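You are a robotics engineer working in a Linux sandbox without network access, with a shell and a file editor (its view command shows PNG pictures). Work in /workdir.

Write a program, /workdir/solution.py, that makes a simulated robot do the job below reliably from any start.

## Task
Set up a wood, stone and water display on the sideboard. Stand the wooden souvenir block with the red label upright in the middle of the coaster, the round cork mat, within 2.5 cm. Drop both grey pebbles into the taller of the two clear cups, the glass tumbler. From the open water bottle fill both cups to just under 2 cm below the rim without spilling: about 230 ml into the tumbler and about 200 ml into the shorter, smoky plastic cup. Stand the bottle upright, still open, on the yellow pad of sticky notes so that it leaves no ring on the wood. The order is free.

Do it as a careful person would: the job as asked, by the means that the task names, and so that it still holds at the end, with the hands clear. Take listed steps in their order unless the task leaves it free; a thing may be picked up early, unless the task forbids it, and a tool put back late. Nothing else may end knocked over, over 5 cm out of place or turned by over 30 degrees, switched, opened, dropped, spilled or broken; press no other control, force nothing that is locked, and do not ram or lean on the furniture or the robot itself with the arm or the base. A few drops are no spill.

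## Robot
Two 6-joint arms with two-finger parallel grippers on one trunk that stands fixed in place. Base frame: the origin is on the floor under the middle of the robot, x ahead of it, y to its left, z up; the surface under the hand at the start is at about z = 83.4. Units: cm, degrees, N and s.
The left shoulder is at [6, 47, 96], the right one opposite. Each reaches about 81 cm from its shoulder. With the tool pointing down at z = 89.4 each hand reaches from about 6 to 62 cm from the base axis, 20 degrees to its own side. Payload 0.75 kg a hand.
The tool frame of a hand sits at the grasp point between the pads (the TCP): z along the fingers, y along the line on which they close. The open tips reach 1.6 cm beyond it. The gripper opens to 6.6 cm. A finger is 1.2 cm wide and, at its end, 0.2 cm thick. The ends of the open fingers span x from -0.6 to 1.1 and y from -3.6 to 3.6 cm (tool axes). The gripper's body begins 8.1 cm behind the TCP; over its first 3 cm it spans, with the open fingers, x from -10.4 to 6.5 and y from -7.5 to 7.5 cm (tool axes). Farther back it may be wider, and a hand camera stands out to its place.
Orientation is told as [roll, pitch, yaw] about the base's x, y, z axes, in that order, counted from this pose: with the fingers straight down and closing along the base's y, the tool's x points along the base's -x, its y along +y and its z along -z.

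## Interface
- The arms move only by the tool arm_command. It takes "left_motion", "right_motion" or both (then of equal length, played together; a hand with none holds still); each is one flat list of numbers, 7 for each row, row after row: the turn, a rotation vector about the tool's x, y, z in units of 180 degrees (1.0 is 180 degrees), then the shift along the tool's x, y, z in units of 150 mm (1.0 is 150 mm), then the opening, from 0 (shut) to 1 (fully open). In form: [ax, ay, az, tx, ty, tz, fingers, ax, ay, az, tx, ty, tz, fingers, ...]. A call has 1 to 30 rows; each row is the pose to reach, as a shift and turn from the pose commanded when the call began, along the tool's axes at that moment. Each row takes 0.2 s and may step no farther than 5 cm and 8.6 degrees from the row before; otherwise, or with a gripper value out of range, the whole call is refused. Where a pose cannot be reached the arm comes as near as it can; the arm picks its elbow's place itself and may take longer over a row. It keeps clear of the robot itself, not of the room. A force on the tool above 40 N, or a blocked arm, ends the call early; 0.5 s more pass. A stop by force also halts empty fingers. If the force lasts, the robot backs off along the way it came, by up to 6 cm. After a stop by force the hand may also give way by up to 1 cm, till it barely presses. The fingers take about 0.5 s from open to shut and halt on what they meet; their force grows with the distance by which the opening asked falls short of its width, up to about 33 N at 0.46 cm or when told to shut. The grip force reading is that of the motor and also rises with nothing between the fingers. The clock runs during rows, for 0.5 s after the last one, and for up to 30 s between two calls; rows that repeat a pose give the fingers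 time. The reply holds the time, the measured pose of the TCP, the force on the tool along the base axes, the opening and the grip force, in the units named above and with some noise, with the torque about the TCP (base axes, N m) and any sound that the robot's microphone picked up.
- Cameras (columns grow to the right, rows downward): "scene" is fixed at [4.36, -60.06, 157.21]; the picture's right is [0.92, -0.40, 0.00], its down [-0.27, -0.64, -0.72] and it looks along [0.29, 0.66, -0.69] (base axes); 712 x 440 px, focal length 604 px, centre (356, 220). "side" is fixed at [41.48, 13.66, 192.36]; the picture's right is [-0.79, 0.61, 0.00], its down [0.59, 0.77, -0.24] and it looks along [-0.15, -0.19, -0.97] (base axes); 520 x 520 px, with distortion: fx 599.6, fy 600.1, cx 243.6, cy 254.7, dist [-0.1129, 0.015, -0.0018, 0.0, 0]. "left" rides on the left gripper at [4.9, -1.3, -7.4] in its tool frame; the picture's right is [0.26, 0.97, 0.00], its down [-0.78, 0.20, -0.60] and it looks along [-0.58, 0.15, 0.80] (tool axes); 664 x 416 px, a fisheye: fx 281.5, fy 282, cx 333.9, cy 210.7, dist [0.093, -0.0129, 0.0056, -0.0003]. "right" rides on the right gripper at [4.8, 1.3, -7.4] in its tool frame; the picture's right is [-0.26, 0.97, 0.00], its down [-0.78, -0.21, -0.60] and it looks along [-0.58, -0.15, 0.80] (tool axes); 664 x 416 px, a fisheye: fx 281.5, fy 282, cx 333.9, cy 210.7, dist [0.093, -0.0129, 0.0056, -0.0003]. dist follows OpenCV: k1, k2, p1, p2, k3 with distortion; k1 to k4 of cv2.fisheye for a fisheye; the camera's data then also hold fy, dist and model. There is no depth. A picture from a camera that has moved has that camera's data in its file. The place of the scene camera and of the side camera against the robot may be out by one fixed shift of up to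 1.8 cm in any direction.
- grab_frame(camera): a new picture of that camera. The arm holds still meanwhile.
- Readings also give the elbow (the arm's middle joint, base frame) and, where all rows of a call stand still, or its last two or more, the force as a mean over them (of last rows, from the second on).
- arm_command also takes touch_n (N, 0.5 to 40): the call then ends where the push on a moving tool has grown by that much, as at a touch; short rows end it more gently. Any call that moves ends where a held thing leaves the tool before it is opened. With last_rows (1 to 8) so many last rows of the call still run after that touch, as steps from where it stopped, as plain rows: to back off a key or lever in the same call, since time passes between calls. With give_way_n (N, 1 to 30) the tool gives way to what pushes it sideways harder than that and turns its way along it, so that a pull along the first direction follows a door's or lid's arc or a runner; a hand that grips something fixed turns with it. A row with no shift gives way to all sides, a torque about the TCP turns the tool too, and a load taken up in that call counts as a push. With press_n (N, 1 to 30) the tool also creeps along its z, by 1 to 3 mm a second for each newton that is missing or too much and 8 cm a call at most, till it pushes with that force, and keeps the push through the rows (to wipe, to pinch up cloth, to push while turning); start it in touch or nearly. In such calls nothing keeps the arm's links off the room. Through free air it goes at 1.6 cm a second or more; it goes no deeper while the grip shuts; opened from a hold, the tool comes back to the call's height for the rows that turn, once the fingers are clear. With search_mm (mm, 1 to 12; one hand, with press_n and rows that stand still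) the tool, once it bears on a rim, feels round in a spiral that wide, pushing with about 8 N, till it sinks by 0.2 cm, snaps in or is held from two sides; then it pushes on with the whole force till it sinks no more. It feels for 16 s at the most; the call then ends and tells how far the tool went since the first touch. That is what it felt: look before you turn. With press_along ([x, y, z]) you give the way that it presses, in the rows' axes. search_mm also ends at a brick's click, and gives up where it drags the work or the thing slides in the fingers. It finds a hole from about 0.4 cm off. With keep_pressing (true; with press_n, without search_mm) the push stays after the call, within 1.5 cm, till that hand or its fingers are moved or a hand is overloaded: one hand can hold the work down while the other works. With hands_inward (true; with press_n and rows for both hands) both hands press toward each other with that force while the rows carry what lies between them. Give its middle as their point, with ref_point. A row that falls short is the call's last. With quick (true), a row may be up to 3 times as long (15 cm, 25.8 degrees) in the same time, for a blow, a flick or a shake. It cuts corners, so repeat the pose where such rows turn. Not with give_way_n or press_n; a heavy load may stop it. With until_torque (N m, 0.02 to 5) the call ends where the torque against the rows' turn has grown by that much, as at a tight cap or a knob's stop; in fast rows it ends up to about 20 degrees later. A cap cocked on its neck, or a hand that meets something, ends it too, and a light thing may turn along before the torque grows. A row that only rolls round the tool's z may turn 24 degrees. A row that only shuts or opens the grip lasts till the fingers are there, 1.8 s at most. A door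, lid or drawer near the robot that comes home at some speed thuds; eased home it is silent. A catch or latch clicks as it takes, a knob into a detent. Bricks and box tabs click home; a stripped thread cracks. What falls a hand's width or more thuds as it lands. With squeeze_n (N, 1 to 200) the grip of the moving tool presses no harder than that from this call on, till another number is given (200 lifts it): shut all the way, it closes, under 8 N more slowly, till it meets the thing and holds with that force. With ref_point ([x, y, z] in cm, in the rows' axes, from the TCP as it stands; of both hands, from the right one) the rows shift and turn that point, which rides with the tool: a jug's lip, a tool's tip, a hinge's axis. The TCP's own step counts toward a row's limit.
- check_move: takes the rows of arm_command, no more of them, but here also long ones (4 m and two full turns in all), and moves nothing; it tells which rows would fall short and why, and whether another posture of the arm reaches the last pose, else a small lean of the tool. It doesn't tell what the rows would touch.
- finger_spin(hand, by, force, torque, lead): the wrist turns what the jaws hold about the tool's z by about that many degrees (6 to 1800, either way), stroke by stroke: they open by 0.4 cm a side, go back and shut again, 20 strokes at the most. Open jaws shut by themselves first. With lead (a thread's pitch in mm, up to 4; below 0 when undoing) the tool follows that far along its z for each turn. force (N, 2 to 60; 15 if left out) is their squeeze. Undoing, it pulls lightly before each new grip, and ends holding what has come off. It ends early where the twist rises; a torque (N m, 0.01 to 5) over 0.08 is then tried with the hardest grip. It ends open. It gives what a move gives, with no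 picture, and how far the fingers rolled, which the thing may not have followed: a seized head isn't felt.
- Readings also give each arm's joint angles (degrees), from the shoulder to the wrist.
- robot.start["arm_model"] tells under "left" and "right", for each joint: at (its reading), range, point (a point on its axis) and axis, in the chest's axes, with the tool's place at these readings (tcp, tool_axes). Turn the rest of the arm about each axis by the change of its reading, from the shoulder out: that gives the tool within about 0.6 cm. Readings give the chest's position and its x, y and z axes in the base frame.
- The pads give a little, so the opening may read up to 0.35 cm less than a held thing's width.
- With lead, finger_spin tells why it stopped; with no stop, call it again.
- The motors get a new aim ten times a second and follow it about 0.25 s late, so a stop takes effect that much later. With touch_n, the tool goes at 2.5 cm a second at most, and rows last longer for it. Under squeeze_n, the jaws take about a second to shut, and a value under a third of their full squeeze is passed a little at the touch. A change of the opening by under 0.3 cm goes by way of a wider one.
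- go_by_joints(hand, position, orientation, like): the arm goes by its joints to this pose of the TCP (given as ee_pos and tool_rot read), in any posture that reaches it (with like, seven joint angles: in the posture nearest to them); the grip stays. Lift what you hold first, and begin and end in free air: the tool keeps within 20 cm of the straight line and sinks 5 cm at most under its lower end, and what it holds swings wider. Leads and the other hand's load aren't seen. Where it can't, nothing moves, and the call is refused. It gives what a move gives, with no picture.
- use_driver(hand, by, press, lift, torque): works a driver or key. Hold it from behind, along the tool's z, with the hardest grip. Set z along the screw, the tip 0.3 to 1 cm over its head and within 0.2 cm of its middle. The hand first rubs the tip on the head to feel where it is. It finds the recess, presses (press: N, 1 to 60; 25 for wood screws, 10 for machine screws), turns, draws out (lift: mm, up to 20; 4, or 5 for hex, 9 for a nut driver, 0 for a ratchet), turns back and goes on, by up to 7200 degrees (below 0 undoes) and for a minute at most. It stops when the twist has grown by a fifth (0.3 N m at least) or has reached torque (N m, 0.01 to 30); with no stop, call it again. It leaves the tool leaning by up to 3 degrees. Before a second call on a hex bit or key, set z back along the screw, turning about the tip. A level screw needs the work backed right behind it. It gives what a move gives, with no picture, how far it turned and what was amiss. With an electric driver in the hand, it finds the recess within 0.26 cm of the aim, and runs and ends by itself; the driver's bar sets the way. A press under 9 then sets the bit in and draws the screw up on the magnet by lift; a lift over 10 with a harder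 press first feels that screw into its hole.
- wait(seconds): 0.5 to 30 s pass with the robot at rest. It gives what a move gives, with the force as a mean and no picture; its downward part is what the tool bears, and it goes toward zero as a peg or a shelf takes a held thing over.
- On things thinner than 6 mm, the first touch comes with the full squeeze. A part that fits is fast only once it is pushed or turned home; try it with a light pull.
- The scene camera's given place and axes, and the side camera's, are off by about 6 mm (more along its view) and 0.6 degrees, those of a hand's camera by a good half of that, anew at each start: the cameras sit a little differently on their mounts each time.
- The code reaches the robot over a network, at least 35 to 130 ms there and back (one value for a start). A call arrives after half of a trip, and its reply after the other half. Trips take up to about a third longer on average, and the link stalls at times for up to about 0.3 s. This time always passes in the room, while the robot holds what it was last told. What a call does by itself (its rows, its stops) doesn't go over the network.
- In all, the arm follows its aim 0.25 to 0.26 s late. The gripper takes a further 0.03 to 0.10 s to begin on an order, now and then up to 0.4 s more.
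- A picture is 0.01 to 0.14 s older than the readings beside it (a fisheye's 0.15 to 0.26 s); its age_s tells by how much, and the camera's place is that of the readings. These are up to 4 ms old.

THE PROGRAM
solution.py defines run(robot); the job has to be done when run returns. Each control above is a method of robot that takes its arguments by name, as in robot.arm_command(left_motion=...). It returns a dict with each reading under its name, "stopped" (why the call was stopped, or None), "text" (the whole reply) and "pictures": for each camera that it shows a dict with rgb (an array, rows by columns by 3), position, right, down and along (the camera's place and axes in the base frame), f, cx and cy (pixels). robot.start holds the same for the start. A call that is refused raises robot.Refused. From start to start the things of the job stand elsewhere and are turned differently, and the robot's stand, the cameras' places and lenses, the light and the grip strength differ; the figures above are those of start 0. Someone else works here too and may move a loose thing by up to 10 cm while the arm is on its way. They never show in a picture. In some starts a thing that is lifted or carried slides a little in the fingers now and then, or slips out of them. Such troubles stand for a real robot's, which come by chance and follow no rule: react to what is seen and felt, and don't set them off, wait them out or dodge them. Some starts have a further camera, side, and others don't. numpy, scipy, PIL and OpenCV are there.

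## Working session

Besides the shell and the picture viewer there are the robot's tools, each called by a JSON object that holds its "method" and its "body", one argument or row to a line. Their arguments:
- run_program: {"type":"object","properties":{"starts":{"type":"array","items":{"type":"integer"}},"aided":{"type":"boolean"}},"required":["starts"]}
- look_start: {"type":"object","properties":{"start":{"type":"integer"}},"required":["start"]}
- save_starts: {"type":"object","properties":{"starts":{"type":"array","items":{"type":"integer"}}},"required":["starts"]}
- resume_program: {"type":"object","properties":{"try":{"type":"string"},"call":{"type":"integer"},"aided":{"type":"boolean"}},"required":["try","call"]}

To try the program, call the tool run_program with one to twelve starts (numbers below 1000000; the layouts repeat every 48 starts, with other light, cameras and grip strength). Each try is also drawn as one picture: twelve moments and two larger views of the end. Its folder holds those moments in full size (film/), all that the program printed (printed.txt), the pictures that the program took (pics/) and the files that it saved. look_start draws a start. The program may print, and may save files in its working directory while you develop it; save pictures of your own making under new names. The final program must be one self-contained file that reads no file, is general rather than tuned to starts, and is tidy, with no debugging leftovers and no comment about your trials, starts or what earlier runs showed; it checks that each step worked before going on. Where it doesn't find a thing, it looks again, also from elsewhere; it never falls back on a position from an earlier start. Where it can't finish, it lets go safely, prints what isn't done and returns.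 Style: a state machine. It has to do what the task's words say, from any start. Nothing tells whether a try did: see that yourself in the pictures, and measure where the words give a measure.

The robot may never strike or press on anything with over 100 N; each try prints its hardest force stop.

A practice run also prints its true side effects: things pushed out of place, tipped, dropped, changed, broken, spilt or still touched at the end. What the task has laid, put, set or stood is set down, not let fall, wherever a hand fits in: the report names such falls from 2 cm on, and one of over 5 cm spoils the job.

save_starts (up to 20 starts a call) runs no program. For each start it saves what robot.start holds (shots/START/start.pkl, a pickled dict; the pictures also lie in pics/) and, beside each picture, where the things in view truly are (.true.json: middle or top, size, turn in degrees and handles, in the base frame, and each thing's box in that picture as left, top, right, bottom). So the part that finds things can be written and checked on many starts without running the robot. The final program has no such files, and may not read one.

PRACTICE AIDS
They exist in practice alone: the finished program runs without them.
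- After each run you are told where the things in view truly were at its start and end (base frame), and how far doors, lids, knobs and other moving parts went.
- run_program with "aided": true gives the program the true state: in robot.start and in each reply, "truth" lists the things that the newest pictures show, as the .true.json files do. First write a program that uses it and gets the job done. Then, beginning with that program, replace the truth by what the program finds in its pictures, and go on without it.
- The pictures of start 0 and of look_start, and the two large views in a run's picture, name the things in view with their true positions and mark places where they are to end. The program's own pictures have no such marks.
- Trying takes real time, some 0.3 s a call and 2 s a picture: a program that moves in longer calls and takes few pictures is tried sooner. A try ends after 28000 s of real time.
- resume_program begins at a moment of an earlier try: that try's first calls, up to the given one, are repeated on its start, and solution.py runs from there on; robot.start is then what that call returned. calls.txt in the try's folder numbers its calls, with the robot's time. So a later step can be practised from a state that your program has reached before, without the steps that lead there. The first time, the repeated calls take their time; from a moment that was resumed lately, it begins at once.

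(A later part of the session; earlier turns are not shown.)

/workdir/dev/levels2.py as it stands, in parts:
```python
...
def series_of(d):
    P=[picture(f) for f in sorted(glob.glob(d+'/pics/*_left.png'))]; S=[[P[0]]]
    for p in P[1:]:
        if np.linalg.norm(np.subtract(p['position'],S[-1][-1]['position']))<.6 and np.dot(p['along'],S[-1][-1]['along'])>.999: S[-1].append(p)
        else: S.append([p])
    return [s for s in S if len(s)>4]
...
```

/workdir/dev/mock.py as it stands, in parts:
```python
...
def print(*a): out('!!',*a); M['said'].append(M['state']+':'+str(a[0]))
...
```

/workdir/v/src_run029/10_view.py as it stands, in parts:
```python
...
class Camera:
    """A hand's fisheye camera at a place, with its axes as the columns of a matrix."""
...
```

```bash
cd /workdir && ls runs | tail -20; ls runs/030* | head -40; cat dev/levels2.py | head -80; cat dev/mont.py; cat src/00_head.py
```

```text
028_start183
028_start184
028_start185
028_start186
029_start187
029_start188
029_start189
029_start190
029_start191
029_start192
029_start193
029_start194
030_start195
030_start196
030_start197
030_start198
030_start199
030_start200
030_start201
030_start202
runs/030_start195:
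calls.txt
film
film.png
pics
printed.txt
solution.py

runs/030_start196:
calls.txt
film
film.png
pics
printed.txt
solution.py

runs/030_start197:
calls.txt
film
film.png
pics
printed.txt
solution.py

runs/030_start198:
calls.txt
film
film.png
pics
printed.txt
solution.py

runs/030_start199:
calls.txt
film
film.png
pics
printed.txt
solution.py

# levels2.py RUN tx ty cx cy: as levels.py, but with the cups at their true places and the camera's turn fitted
src=open('/workdir/dev/levels.py').read(); exec(src[:src.index('tiles=[]')])
def series_of(d):
    P=[picture(f) for f in sorted(glob.glob(d+'/pics/*_left.png'))]; S=[[P[0]]]
    for p in P[1:]:
        if np.linalg.norm(np.subtract(p['position'],S[-1][-1]['position']))<.6 and np.dot(p['along'],S[-1][-1]['along'])>.999: S[-1].append(p)
        else: S.append([p])
    return [s for s in S if len(s)>4]
tiles=[]; A=sys.argv[1:]
for i in range(0,len(A),5):
    d=glob.glob('runs/'+A[i])[0]; xy=np.array(A[i+1:i+5],float).reshape(2,2); o=''
    for name,s,p in zip(('tumbler','cup'),series_of(d),xy):
        a,b=Flat(s[1]),Flat(s[-1]); c=a.camera; ray=unit(on_table(p,4)-c.place); side=unit(np.cross(ray,UP))
        frames=[(c.place+R@(on_table(p)-c.place),R) for R in turn(span(.12,.008)[:,None]*side)]
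        across=span(5,.3)[:,None]*side[:2]
        sc,origin,axes=best_fit(SHAPES[name],a,frames,np.c_[across,np.zeros(len(across))],a.tcp,(.03,.6,.3,.08))
        G=Gauge(name,a,origin,axes); scores=G.scores(b,NO_BALLS); scores[G.levels<RIMS[name][0]-4]=0; level=G.levels[np.argmax(scores)]
        o+='  %s %.2f below the rim, %.0f ml (fit %.2f, ring %.2f)'%(name,RIMS[name][0]-level,volume_at(name,level),sc,scores.max())
        im=G.steadied(b,b.mask)[:,:,::-1]; mid=G.rings.mean((0,1)); h=int(6.6*c.focal[0]/np.linalg.norm(origin-c.place))+6; K=150/h
        M=np.array([[K,0,K*(h-mid[0])],[0,K,K*(h-mid[1])]]); t=cv2.warpAffine(im,M,(300,300),flags=cv2.INTER_CUBIC)
        t=(255*np.clip(t/max(np.percentile(t,98),1),0,1)**.8).astype(np.uint8)
        for u in G.rings[np.argmin(np.abs(G.levels-(RIMS[name][0]-2)))][::5]: cv2.circle(t,tuple(int(round(x)) for x in M@[*u,1]),1,(0,0,255),-1)
        cv2.putText(t,d[-3:]+' '+name,(4,14),0,.5,(0,255,255),1); tiles.append(t)
    print(d[-3:],o,flush=True)
if 'extra' in os.environ:
    s=series_of(glob.glob('runs/'+os.environ['extra'])[0])[1]; c=Camera(s[1]); u=c.centre-[0,110]
    for k in np.linspace(1,len(s)-1,8).round().astype(int):
        t=cv2.warpAffine(s[k]['rgb'][:,:,::-1],np.array([[2,0,150-2*u[0]],[0,2,150-2*u[1]]]),(300,300),flags=cv2.INTER_CUBIC)
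        t=(255*np.clip(t/np.percentile(t,98),0,1)**.7).astype(np.uint8); cv2.putText(t,'%s cup %d/%d'%(os.environ['extra'][-3:],k,len(s)-1),(4,14),0,.5,(0,255,255),1); tiles.append(t)
tiles+=[np.zeros((300,300,3),np.uint8)]*(-len(tiles)%4)
cv2.imwrite('v/a.png',np.vstack([np.hstack(tiles[i:i+4]) for i in range(0,len(tiles),4)]))
import sys,cv2,numpy as np
def mont(ims,cols,out,labels=None,gamma=1.0):
    h=max(i.shape[0] for i in ims); w=max(i.shape[1] for i in ims)
    rows=(len(ims)+cols-1)//cols
    M=np.zeros((rows*h,cols*w,3),np.uint8)
    for k,i in enumerate(ims):
        if i.ndim==2: i=cv2.cvtColor(i,cv2.COLOR_GRAY2BGR)
        if gamma!=1: i=(255*(i/255.)**gamma).astype(np.uint8)
        i=np.ascontiguousarray(i).copy()
        if labels: cv2.putText(i,str(labels[k]),(3,14),0,.45,(0,255,255),1)
        M[k//cols*h:k//cols*h+i.shape[0],k%cols*w:k%cols*w+i.shape[1]]=i
    cv2.imwrite(out,M)
if __name__=='__main__':
    out,cols,g=sys.argv[1],int(sys.argv[2]),float(sys.argv[3])
    fs=sys.argv[4:]
    mont([cv2.imread(f) for f in fs],cols,out,[f.split('/')[-1] for f in fs],g)
"""Set up the wood, stone and water display on the sideboard.

All lengths are in cm and all places in the robot's base frame.
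"""
import copy
import itertools

import cv2
import numpy as np
from scipy.optimize import least_squares
from scipy.sparse.csgraph import dijkstra
from scipy.spatial.transform import Rotation

TABLE, TABLE_DEPTH = 83.4, 33.0
AHEAD, UP = np.array([1.0, 0.0, 0.0]), np.array([0.0, 0.0, 1.0])
TOOL_DOWN = np.diag([-1.0, 1.0, -1.0])
FULL_OPENING, FULL_SQUEEZE = 6.6, 200
CHANCE = np.random.default_rng(0)


# ---------------------------------------------------------------- geometry

def unit(v):
    v = np.asarray(v, float)
    return v / (np.linalg.norm(v, axis=-1, keepdims=True) + 1e-12)


def turn(rotvec):
    """Rotation matrices of rotation vectors (radians)."""
    return Rotation.from_rotvec(np.array(rotvec, float)).as_matrix()


def turn_of(matrix):
    """Rotation vectors (radians) of rotation matrices."""
    return Rotation.from_matrix(matrix).as_rotvec()


def heading_of(v):
    return float(np.degrees(np.arctan2(v[1], v[0])))


def tilt_of(axes):
    return float(np.degrees(np.arccos(min(axes[2, 2], 1.0))))


def tool_axes(heading, dip, roll=0.0):
    """Axes of a tool that points to a heading, dips below the level and is rolled about itself."""
    angles = np.stack(np.broadcast_arrays(heading, 90.0 + np.asarray(dip), roll), -1)
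    return Rotation.from_euler("ZYZ", angles, degrees=True).as_matrix()


def on_table(xy, height=0.0):
    return np.insert(np.asarray(xy, float)[..., :2], 2, TABLE + height, axis=-1)


def flat_distance(a, b):
    return float(np.hypot(a[0] - b[0], a[1] - b[1]))


def polyline(corners, spacing, closed=False):
    """Points and tangents along the straight pieces between corners."""
    corners = np.asarray(corners, float)
    if closed:
        corners = np.vstack([corners, corners[:1]])
    points, tangents = [], []
    for a, b in zip(corners[:-1], corners[1:]):
        count = max(2, int(round(np.linalg.norm(b - a) / spacing)))
        points.append(a + (b - a) * ((np.arange(count) + 0.5) / count)[:, None])
        tangents.append(np.tile(unit(b - a), (count, 1)))
    return np.vstack(points), np.vstack(tangents)


def circle(radius, height, count):
    """Points and tangents of a level circle round the z axis."""
    a = (np.arange(count) + 0.5) * 2 * np.pi / count
    return (np.c_[radius * np.cos(a), radius * np.sin(a), np.full(count, float(height))],
            np.c_[-np.sin(a), np.cos(a), np.zeros(count)])


def joined(*parts):
    return tuple(np.concatenate(column, axis=-2) for column in zip(*parts))
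```

```bash
cd /workdir && sed -n 1,200p dev/levels.py; cat runs/030_start200/printed.txt; tail -5 runs/030_start200/calls.txt; ls runs/030_start200/pics | wc -l; ls runs/030_start200/film
```

```text
# levels.py 'RUNS*': water levels from the saved pictures alone; crops with the rim (green) and 2 cm below it (red) in v/a.png
exec(open('/workdir/dev/lib.py').read())
def picture(f):
    j=json.load(open(f[:-4]+'.json')); j['rgb']=np.ascontiguousarray(cv2.imread(f)[:,:,::-1]); return j
class Flat(View):
    def __init__(s,p):
        c=Camera(p); mask=np.zeros(c.size,np.uint8); cv2.circle(mask,tuple(int(x) for x in c.centre),330,1,-1)
        s.cam=c; View.__init__(s,'left',np.zeros(6),c,p['rgb'],mask)
    def locate(s,o): s.camera=s.cam; s.tcp=s.cam.place+7*s.cam.axes[:,2]
tiles=[]
for d in sorted(sum((glob.glob('runs/'+a) for a in sys.argv[1:]),[])):
    P=[picture(f) for f in sorted(glob.glob(d+'/pics/*_left.png'))]; series=[[P[0]]]
    for p in P[1:]:
        if np.linalg.norm(np.subtract(p['position'],series[-1][-1]['position']))<.6 and np.dot(p['along'],series[-1][-1]['along'])>.999: series[-1].append(p)
        else: series.append([p])
    series=[s for s in series if len(s)>4]; o=''; row=[]
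    for k,s in enumerate(series):
        name='tumbler' if k==0 else 'cup'; a,b=Flat(s[1]),Flat(s[-1]); c=a.camera; ray=c.rays(c.centre-[0,95])
        guess=c.place+ray*(TABLE+4.3-c.place[2])/ray[2]; st=span(6,.3)
        sc,origin,axes=best_fit(SHAPES[name],a,[(on_table(guess),np.eye(3))],grid(st,st,[0.]),a.tcp,(.03,.6,.6,.08))
        G=Gauge(name,a,origin,axes); scores=G.scores(b,NO_BALLS); level=G.levels[np.argmax(scores)]
        o+='  %s %.2f below the rim, %.0f ml (fit %.2f, ring %.2f)'%(name,RIMS[name][0]-level,volume_at(name,level),sc,scores.max())
        im=G.steadied(b,b.mask)[:,:,::-1]; mid=G.rings.mean((0,1)); h=int(6.2*c.focal[0]/np.linalg.norm(origin-c.place))+6; K=150/h
        M=np.array([[K,0,K*(h-mid[0])],[0,K,K*(h-mid[1])]]); t=cv2.warpAffine(im,M,(300,300),flags=cv2.INTER_CUBIC)
        t=(255*np.clip(t/max(np.percentile(t,98),1),0,1)**.8).astype(np.uint8)
        ring=G.rings[np.argmin(np.abs(G.levels-(RIMS[name][0]-2)))]
        for u in ring[::5]: cv2.circle(t,tuple(int(round(x)) for x in M@[*u,1]),1,(0,0,255),-1)
        cv2.putText(t,d[-3:]+' '+name,(4,14),0,.5,(0,255,255),1); row.append(t)
    tiles+=row; print(d[-3:],o,flush=True)
tiles+=[np.zeros((300,300,3),np.uint8)]*(-len(tiles)%4)
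cv2.imwrite('v/a.png',np.vstack([np.hstack(tiles[i:i+4]) for i in range(0,len(tiles),4)]))
Trouble: the pebble 2 is not where it was.
339 412.3 s arm_command
340 413.1 s arm_command
341 413.1 s grab_frame
342 419.9 s arm_command
343 423.0 s arm_command
146
00_0s.png
01_16s.png
02_67s.png
03_86s.png
04_110s.png
05_138s.png
06_173s.png
07_204s.png
08_255s.png
09_299s.png
10_377s.png
11_423s.png
```

```bash
cd /workdir && cat src/60_hand.py
```

```text
# ---------------------------------------------------------------- a hand

HELD_DOUBT = (0.03, 0.4, 0.1, 0.02)


def reading_axes(angles):
    return Rotation.from_euler("xyz", angles, degrees=True).as_matrix() @ TOOL_DOWN


def lengths_along(places, axes, step, swing):
    """The running length of a row of poses, in steps of so many cm or degrees."""
    turns = np.degrees(np.linalg.norm(turn_of(axes[1:] @ np.swapaxes(axes[:-1], 1, 2)), axis=1))
    return np.r_[0, np.cumsum(np.maximum(np.linalg.norm(np.diff(places, axis=0), axis=1) / step, turns / swing) + 1e-6)]


class Hand:
    """One arm, moved by its true joint angles: the readings plus the offsets that the survey finds."""

    def __init__(self, robot, side):
        self.robot, self.side = robot, side
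        self.offsets = np.zeros(6)
        self.note(robot.start)
        self.aim = self.readings.copy()
        self.target = self.readings.copy()
        self.opening = FULL_OPENING
        self.load, self.grip, self.held_width = None, None, 0.0
        self.way_out, self.way_in, self.halted = [], [], False
        camera, axes = Camera(robot.start["pictures"][side]), reading_axes(robot.start[side + "_tool_rot"])
        self.told_mount = camera.posed(axes.T @ (camera.place - robot.start[side + "_ee_pos"]), axes.T @ camera.axes)
        self.mount = calibrate_mount(self.told_mount, robot.start["pictures"][side]["rgb"])

    def note(self, reply):
        self.time = float(reply["t"])
        self.readings = np.radians(np.delete(reply[self.side + "_joint angles"], 2))
        self.width = float(reply[self.side + "_grip_width"])
        self.force = np.array(reply[self.side + "_wrist_force"], float)

    @property
    def joints(self):
        return self.readings + self.offsets

    @property
    def bend(self):
        return 1 if self.joints[4] > 0 else -1

    @property
    def pose(self):
        return forward(self.side, self.joints)[:2]

    @property
    def goal(self):
        return forward(self.side, self.target)[:2]

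    @property
    def heading(self):
        return heading_of(self.goal[1][:, 2])

    @property
    def body(self):
        return Body(self.side, self.width, placed_balls(self.load, *self.grip) if self.load else NO_BALLS)

    @property
    def room(self):
        return self.body.room(self.joints)

    def grasp(self, name, origin, axes, width, forces):
        """Shut the fingers on a thing at a pose, with the first force that brings them within a range of widths."""
        for force in forces:
            self.set_fingers(0.0, squeeze_n=force)
            if self.width < width[1]:
                break
        if not width[0] < self.width < width[1]:
            raise Trouble(f"the fingers found no hold on the {name}")
        tcp, tool = self.pose
        self.load, self.grip, self.held_width = name, (tool.T @ (origin - tcp), tool.T @ axes), self.width
        self.way_in, self.way_out = self.way_out, []

    def release(self):
        """Open the fingers, from a pebble only a little, as they may be inside the tumbler."""
        opening = FULL_OPENING if self.load in LOAD_BALLS else self.held_width + 1.0
        self.load = None
        self.set_fingers(opening)

    @property
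    def holds(self):
        return self.load is not None and self.width > 0.6 * self.held_width

    def tool_for(self, origin, axes):
        """The tool poses that bring the held thing to these poses."""
        tool = axes @ self.grip[1].T
        return origin - tool @ self.grip[0], tool

    def held_pose(self):
        tcp, tool = self.pose
        return tcp + tool @ self.grip[0], tool @ self.grip[1]

    @property
    def tilt(self):
        return tilt_of(self.held_pose()[1])

    def check_grip(self, view):
        """Learn from a view how the held thing has slid in the fingers. The other hand's tells only a large swing."""
        own = view.side == self.side
        tcp, tool = (view.tcp, view.tool) if own else self.pose
        origin, axes = tcp + tool @ self.grip[0], tool @ self.grip[1]
        frames = [(tcp + swing @ (origin - tcp - slide * axes[:, 2]), swing @ axes)
                  for swing in turn(span(0.28, 0.07)[:, None] * tool[:, 1]) for slide in np.arange(-0.8, 2.5, 0.4)]
        poses = grid(span(1.2, 0.3), span(1.2, 0.3), [0.0])
        score, origin, axes = best_fit(SHAPES[self.load], view, frames, poses, tcp, HELD_DOUBT)
        swing = turn_of(tool.T @ axes @ self.grip[1].T)[1]
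        if score > LEAST_CLOSE_LIKENESS[self.load] and own:
            self.grip = tool.T @ (origin - tcp), tool.T @ axes
        elif score > LEAST_CLOSE_LIKENESS[self.load] and abs(swing) > 0.15:
            self.grip = about(1, swing) @ self.grip[0], about(1, swing) @ self.grip[1]

    def command(self, aims, **options):
        """One call through these joint aims."""
        place, axes, _ = forward(self.side, self.aim)
        places, turns, _ = forward(self.side, aims)
        rows = np.c_[turn_of(axes.T @ turns) / np.pi, (places - place) @ axes / 15,
                     np.full(len(aims), self.opening / FULL_OPENING)]
        reply = self.robot.arm_command(**{self.side + "_motion": rows.ravel().tolist()}, **options)
        self.note(reply)
        self.aim = aims[-1]
        stop = reply["stopped"] or ("a pose was out of reach" if "out of reach" in reply["text"] else None)
        if stop:
            self.aim, self.target, self.halted = self.readings.copy(), self.joints, True
            raise Trouble(f"the {self.side} arm stopped: {stop}")
        if self.load and not self.holds:
            raise Trouble(f"the {self.load} slipped out of the fingers")

    def follow(self, path, step=4.5, swing=8.0, keep_trim=True):
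        """Move smoothly along true joint angles by at most so many cm and degrees a row."""
        trim = self.aim - self.target + self.offsets
        path = np.vstack([self.target, path])
        fading = np.ones(len(path)) if keep_trim else np.linspace(1, 0, len(path))
        aims = path - self.offsets + trim * fading[:, None]
        length = lengths_along(*forward(self.side, aims)[:2], step, swing)
        calls = int(np.ceil(1.4 * length[-1] / 28))
        rows = int(np.ceil(1.4 * length[-1] / calls))
        time = np.arange(1, rows + 1) / rows
        eased = time - 0.35 * np.sin(2 * np.pi * time) / (2 * np.pi)
        for call in range(calls):
            marks = (call + eased) / calls * length[-1]
            self.target = np.array([np.interp(marks[-1], length, joint) for joint in path.T])
            self.command(np.array([np.interp(marks, length, joint) for joint in aims.T]).T)

    def solve(self, place, axes):
        joints, spare = inverse(self.side, place, axes, self.bend)
        if spare.min() < -3:
            raise Trouble(f"the {self.side} arm cannot reach there")
        return joints

    def line(self, place, axes=None, **pace):
        """Move the tool straight to a pose."""
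        start, start_axes = self.goal
        share = np.linspace(0, 1, 21)[1:, None]
        turns = turn(share * turn_of((start_axes if axes is None else axes) @ start_axes.T))
        self.follow(self.solve(start + share * (place - start), turns @ start_axes), **pace)

    def shift(self, by, **pace):
        self.line(self.goal[0] + by, **pace)

    def catch_up(self, share):
        """Let the next move make up for a share of what the soft joints trail behind their target."""
        self.target = self.target + share * np.clip(self.joints - self.target, -0.04, 0.04)

    def settle(self, within=0.2, tries=4):
        target, (goal, goal_axes) = self.target, self.goal
        for _ in range(tries):
            place, axes = self.pose
            if np.linalg.norm(place - goal) < within and np.linalg.norm(turn_of(axes @ goal_axes.T)) < within / 14:
                break
            self.catch_up(0.8)
            self.follow(target[None], step=0.8)

    def touch_down(self, place, axes, early):
        """Lower the tool until its fingertips or its load bear lightly, at a place or up to so much above it.

        The joints' friction also holds the tool for a while, so a halt well above the place has to last longer.
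        """
        self.line(place + (early + 0.4) * UP, axes, step=1.0)
        friction, height, stuck = max(self.force[2], 7.0), early, 0.0
        self.settle(0.3, 2)
        while height > -4.0:
            before = np.array([self.pose[0][2], forward(self.side, self.aim)[0][2]])
            self.catch_up(0.3)
            self.line(place + height * UP, axes)
            sunk, pushed = before - [self.pose[0][2], forward(self.side, self.aim)[0][2]]
            stuck = 0.0 if sunk > 0.6 * pushed else stuck + pushed - sunk
            enough = np.interp(self.pose[0][2] - place[2], [0.6, 1.6], [0.7, 2.8])
            if (stuck > enough and self.force[2] > 7.5) or (stuck > 0.2 and self.force[2] > friction + 9):
                self.shift(min(stuck, 1.6) * UP)
                return
            height -= 0.25 if stuck else 0.4
        raise Trouble(f"the {self.side} hand found nothing to bear on")

    def ease(self):
        """Take the push off the fingertips, which the joints' friction keeps up, so that they can slide."""
        for _ in range(3):
            if self.force[2] > 1.0:
                self.shift(0.3 * UP)

    def rise(self, height, obstacles):
        """Go straight up to a height over the sideboard, or as far as the arm and the room allow."""
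        place, axes = self.goal
        places = place + np.arange(1.0, TABLE + height - place[2])[:, None] * UP
        if len(places):
            joints, spare = inverse(self.side, places, np.broadcast_to(axes, places.shape + (3,)), self.bend)
            floor = min(obstacles.gap(self.body, self.target), 2.0) - 0.3
            fine = np.cumprod((spare > 3) & (obstacles.gap(self.body, joints) > floor)).astype(bool)
            if fine.any():
                self.follow(joints[fine], step=2.0)

    def back_out(self):
        """Leave by the steps that were laid down, and get round each corner before going on."""
        while self.way_out:
            self.line(*self.way_out.pop(0), step=1.5)
            if self.way_out:
                self.settle(0.5)

    def travel(self, joints, obstacles):
        """Take the empty hand to a posture by a clear way."""
        same_bend = joints[4] * self.bend > 0

        def solve(q):
            return q, np.minimum(spare_of(q), np.degrees(q[..., 4] * self.bend - 0.15) if same_bend else 90.0)

        path = Route(self.body, obstacles, (self.target, joints), solve, np.radians([14, 14, 14, 16, 20, 20])).path()
        straight = np.flatnonzero(np.abs(path[:, 4]) < 0.2)
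        if not same_bend:
            first, last = max(straight[0] - 1, 0), min(straight[-1] + 1, len(path) - 1)
            self.follow(path[:first + 1], keep_trim=False)
            self.take_posture(path[last])
            path = path[last:]
        self.follow(path, keep_trim=False)

    def take_posture(self, joints):
        """Go by the joints: this passes the straight wrist, which rows cannot, and makes the commanded pose known."""
        aim = joints - self.offsets
        place, axes, _ = forward(self.side, aim)
        reply = self.robot.go_by_joints(
            hand=self.side, position=place.tolist(), like=np.insert(np.degrees(aim), 2, 0.0).tolist(),
            orientation=Rotation.from_matrix(axes @ TOOL_DOWN).as_euler("xyz", degrees=True).tolist())
        self.note(reply)
        if reply["stopped"] or np.abs(self.readings - aim).max() > 0.15:
            self.aim, self.target, self.halted = self.readings.copy(), self.joints, True
            raise Trouble(f"the {self.side} arm did not take its posture")
        self.aim, self.target, self.halted = aim, joints, False

    def route_to(self, joints, obstacles):
        """A clear and low way for the held thing to a posture, which tilts it no further than it is at either end."""
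        def state_of(q):
            tcp, tool, _ = forward(self.side, q)
            thing = tool @ self.grip[1]
            lean = np.cross(UP, thing[:, 2])
            tilt = unit(lean) * np.arctan2(np.linalg.norm(lean), thing[2, 2])
            yaw = np.radians(heading_of((turn(-tilt) @ thing)[:, 0]))
            return np.r_[tcp, (tilt @ about(2, yaw))[:2], yaw]

        def solve(states):
            tilts = turn((states[..., 3:] * [1, 1, 0]).reshape(-1, 3)).reshape(states.shape[:-1] + (3, 3))
            return inverse(self.side, states[..., :3], about(2, states[..., 5]) @ tilts @ self.grip[1].T, self.bend)

        start = end = state_of(self.target)
        for between in np.linspace(self.target, joints, 12):
            last, end = end, state_of(between)
            end[5] = last[5] + (end[5] - last[5] + np.pi) % (2 * np.pi) - np.pi
        return Route(self.body, obstacles, (start, end), solve, np.array([5, 5, 5, 0, 0, 0.25]), self.load).path()

    def set_fingers(self, opening, **options):
        """Open or shut the fingers and wait until they are at rest."""
        if opening != self.opening or options:
            self.opening, before = opening, -1.0
            while abs(self.width - before) > 0.06 and abs(self.width - opening) > 0.1:
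                before = self.width
                self.command(np.array([self.aim] * 2), **options)

    def rest(self, seconds):
        self.command(np.array([self.aim] * max(round((seconds - 0.5) / 0.2), 1)))

    def look(self, still=True):
        """A picture, by default after the arm has come to rest."""
        if still:
            self.rest(0.7)
        return self.view_of(self.robot.grab_frame(camera=self.side)["pictures"][self.side])

    def view_of(self, picture):
        camera = Camera(picture)
        tool = camera.axes @ self.told_mount.axes.T
        readings = inverse(self.side, camera.place - tool @ self.told_mount.place, tool, self.bend)[0]
        mask = finger_mask(self.mount, self.width, 4)
        view = View(self.side, readings, self.mount, np.ascontiguousarray(picture["rgb"]), mask)
        view.locate(self.offsets)
        return view
```

```bash
cd /workdir && cat > dev/wet.py <<'EOF'
# wet.py 'RUNS*': last picture of each pour and its difference from the first, around the cup
src=open('/workdir/dev/levels2.py').read(); exec(src[:src.index('tiles=[]; A')])
tiles=[]
for d in sorted(sum((glob.glob('runs/'+a) for a in sys.argv[1:]),[])):
    for k,s in enumerate(series_of(d)[:2]):
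        c=Camera(s[1]); u=c.centre-[0,95]
        a,b=[x['rgb'][:,:,::-1].astype(np.float32) for x in (s[1],s[-1])]
        ga,gb=[cv2.GaussianBlur(x.mean(2),(0,0),1) for x in (a,b)]
        x0,y0=int(u[0]-130),0
        W=np.eye(2,3,dtype=np.float32)
        try: _,W=cv2.findTransformECC(ga[y0:y0+240,x0:x0+260],gb[y0:y0+240,x0:x0+260],W,cv2.MOTION_TRANSLATION)
        except Exception: pass
        b=cv2.warpAffine(b,W,b.shape[1::-1],flags=cv2.INTER_CUBIC|cv2.WARP_INVERSE_MAP)
        df=cv2.GaussianBlur(np.log(b.clip(0)+10)-np.log(a+10),(0,0),1.2); df-=np.median(df[y0:y0+240,x0:x0+260],axis=(0,1))
        M=np.array([[1.1,0,110-1.1*u[0]],[0,1.1,110-1.1*u[1]]])
        t=cv2.warpAffine(b,M,(220,220)); t=(255*np.clip(t/np.percentile(t,98),0,1)**.7).astype(np.uint8)
        e=cv2.warpAffine(np.clip(128+450*df,0,255).astype(np.uint8),M,(220,220))
        cv2.putText(t,d[-3:]+' '+'TC'[k],(4,14),0,.5,(0,255,255),1); tiles+=[t,e]
tiles+=[np.zeros((220,220,3),np.uint8)]*(-len(tiles)%8)
cv2.imwrite('v/a.png',np.vstack([np.hstack(tiles[i:i+8]) for i in range(0,len(tiles),8)]))
EOF
rm -f v/a.png; python dev/wet.py '030*' && cp v/a.png v/b.png && rm v/a.png && python dev/wet.py '029*' && ls -la v/a.png v/b.png
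```

```text
-rw-r--r-- 1 agent agent 2635676 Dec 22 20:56 v/a.png
-rw-r--r-- 1 agent agent 2585450 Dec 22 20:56 v/b.png
```

View /workdir/v/a.png

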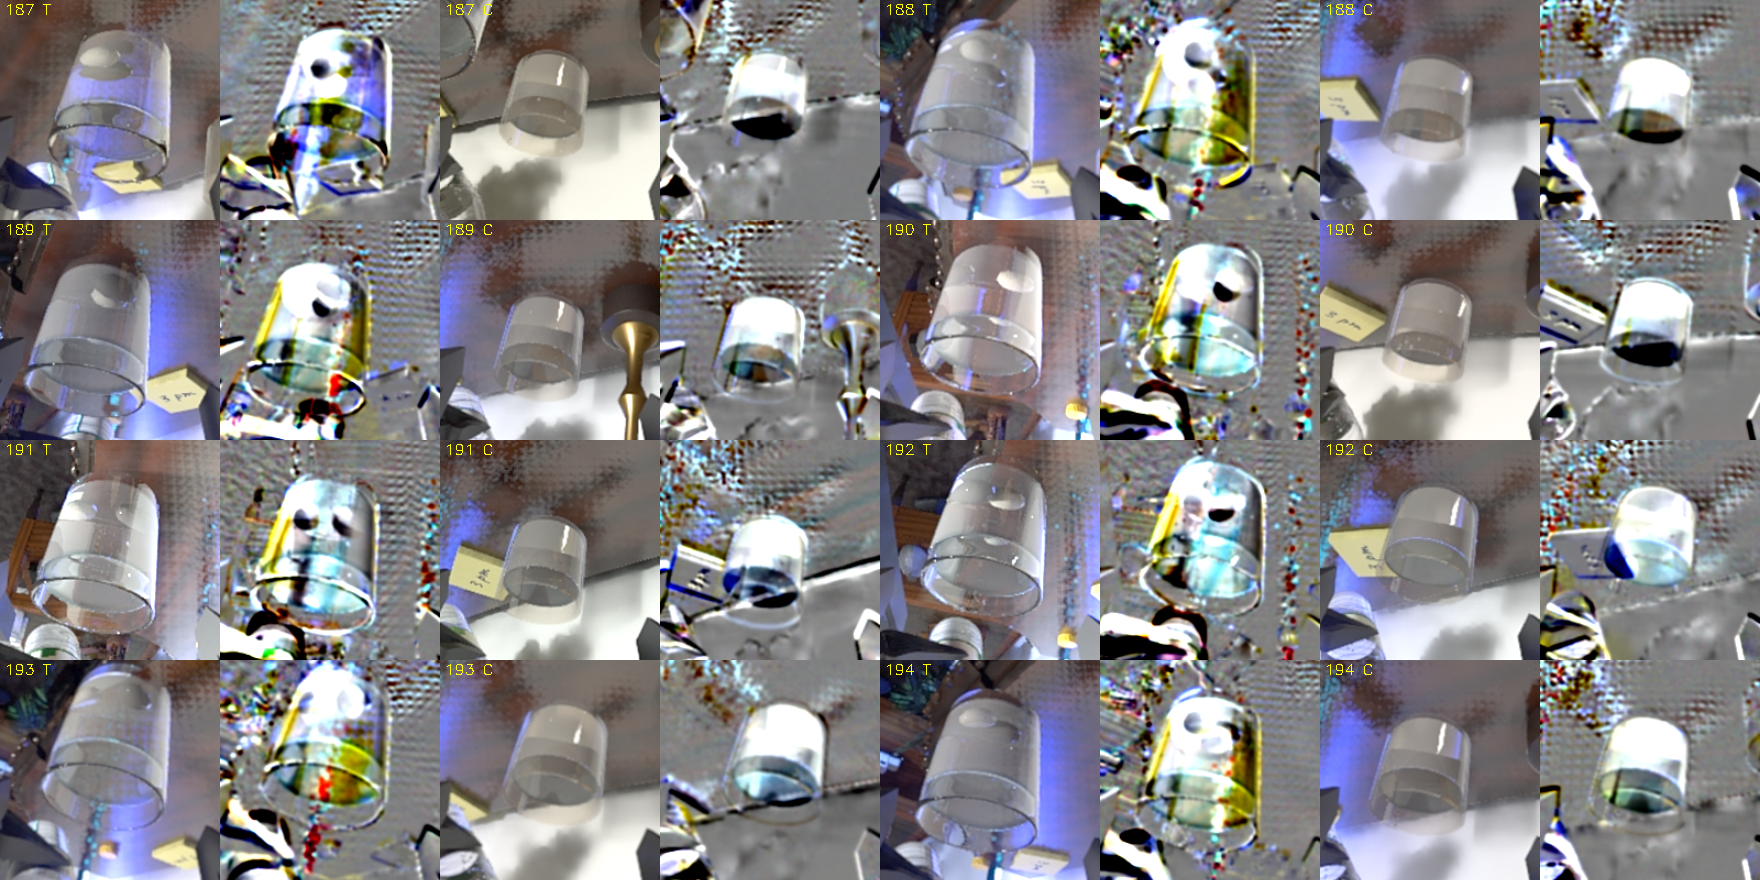

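View /workdir/v/b.png

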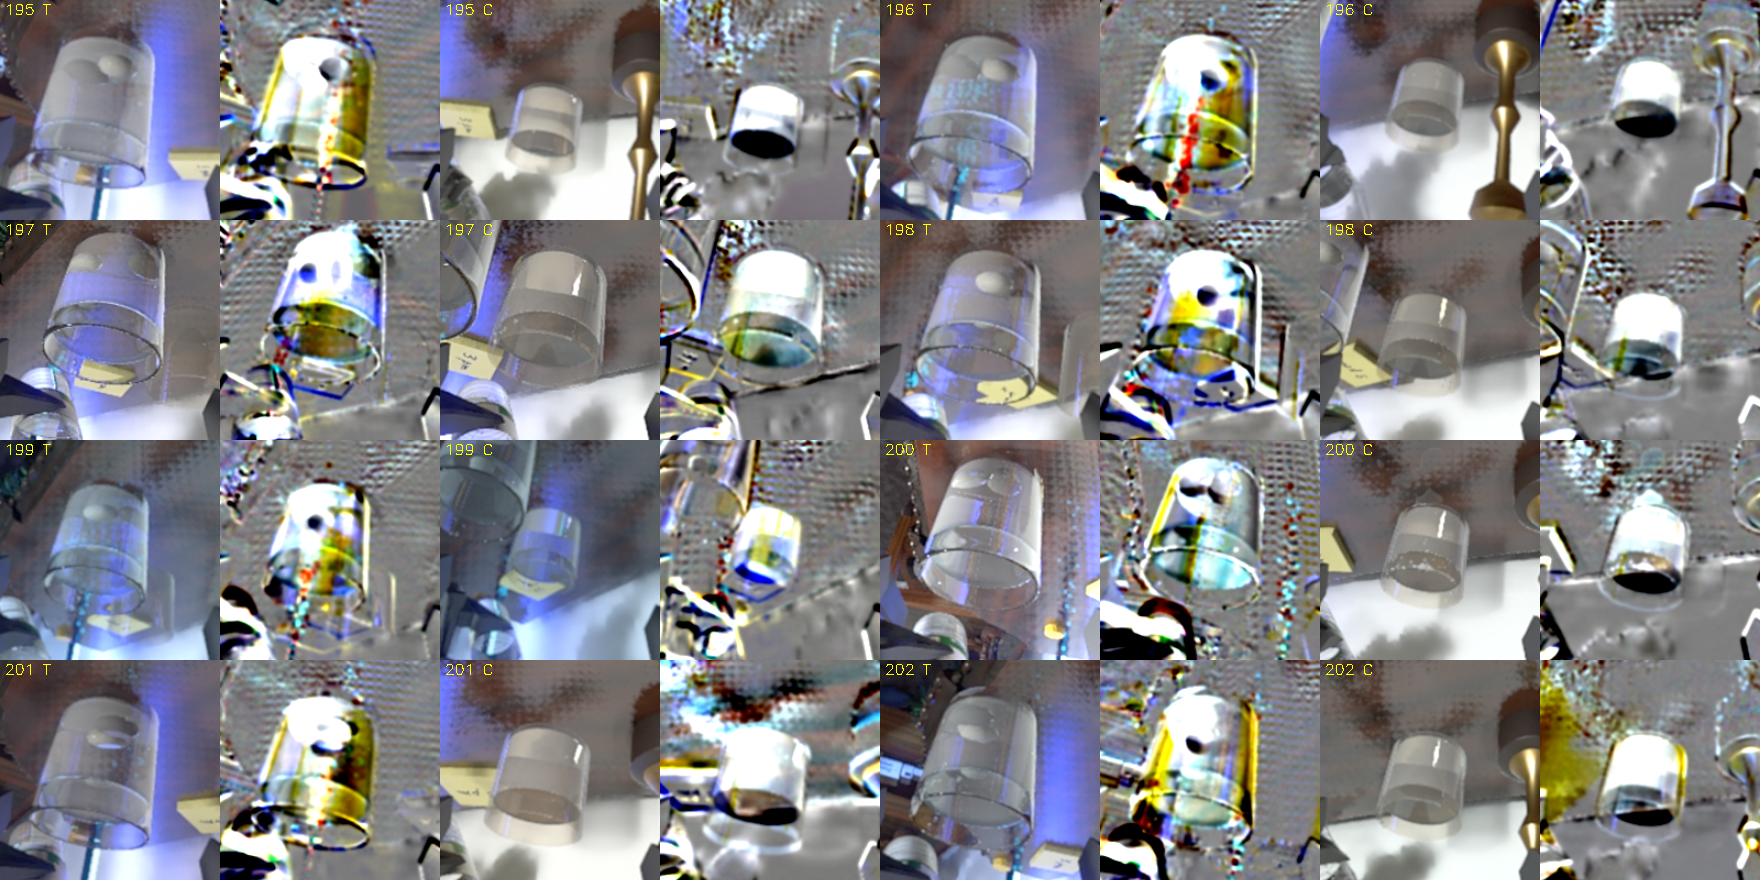

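```bash
cd /workdir && cat > dev/wet2.py <<'EOF'
# wet2.py RUN K: whole series of a pour, upright
src=open('/workdir/dev/levels2.py').read(); exec(src[:src.index('tiles=[]; A')])
tiles=[]
s=series_of(glob.glob('runs/'+sys.argv[1])[0])[int(sys.argv[2])]
c=Camera(s[1]); u=c.centre-[15,60]
for k,p in enumerate(s[1:],1):
    t=cv2.warpAffine(p['rgb'][:,:,::-1],np.array([[-1.5,0,150+1.5*u[0]],[0,-1.5,190+1.5*u[1]]]),(300,380),flags=cv2.INTER_CUBIC)
    t=(255*np.clip(t/np.percentile(t,98),0,1)**.8).astype(np.uint8); cv2.putText(t,'%d'%k,(4,14),0,.5,(0,255,255),1); tiles.append(t)
tiles+=[np.zeros((380,300,3),np.uint8)]*(-len(tiles)%6)
cv2.imwrite('v/a.png',np.vstack([np.hstack(tiles[i:i+6]) for i in range(0,len(tiles),6)]))
print(s[1]['position'],s[1]['along'])
EOF
rm -f v/a.png; python dev/wet2.py 030_start200 1; grep -n grab_frame runs/030_start200/calls.txt | tail -26
```

```text
[31.87, 5.71, 104.29] [0.8513, -0.4172, -0.3182]
230:230 300.9 s grab_frame
233:233 302.8 s grab_frame
236:236 304.6 s grab_frame
242:242 311.0 s grab_frame
244:244 312.0 s grab_frame
247:247 317.6 s grab_frame
251:251 325.2 s grab_frame
253:253 326.4 s grab_frame
258:258 333.5 s grab_frame
262:262 336.1 s grab_frame
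266:266 338.6 s grab_frame
268:268 339.6 s grab_frame
271:271 341.3 s grab_frame
274:274 343.1 s grab_frame
280:280 349.9 s grab_frame
284:284 356.4 s grab_frame
287:287 358.3 s grab_frame
290:290 360.1 s grab_frame
293:293 361.9 s grab_frame
296:296 363.6 s grab_frame
299:299 365.3 s grab_frame
306:306 373.4 s grab_frame
311:311 380.7 s grab_frame
313:313 381.8 s grab_frame
338:338 408.2 s grab_frame
341:341 413.1 s grab_frame
```

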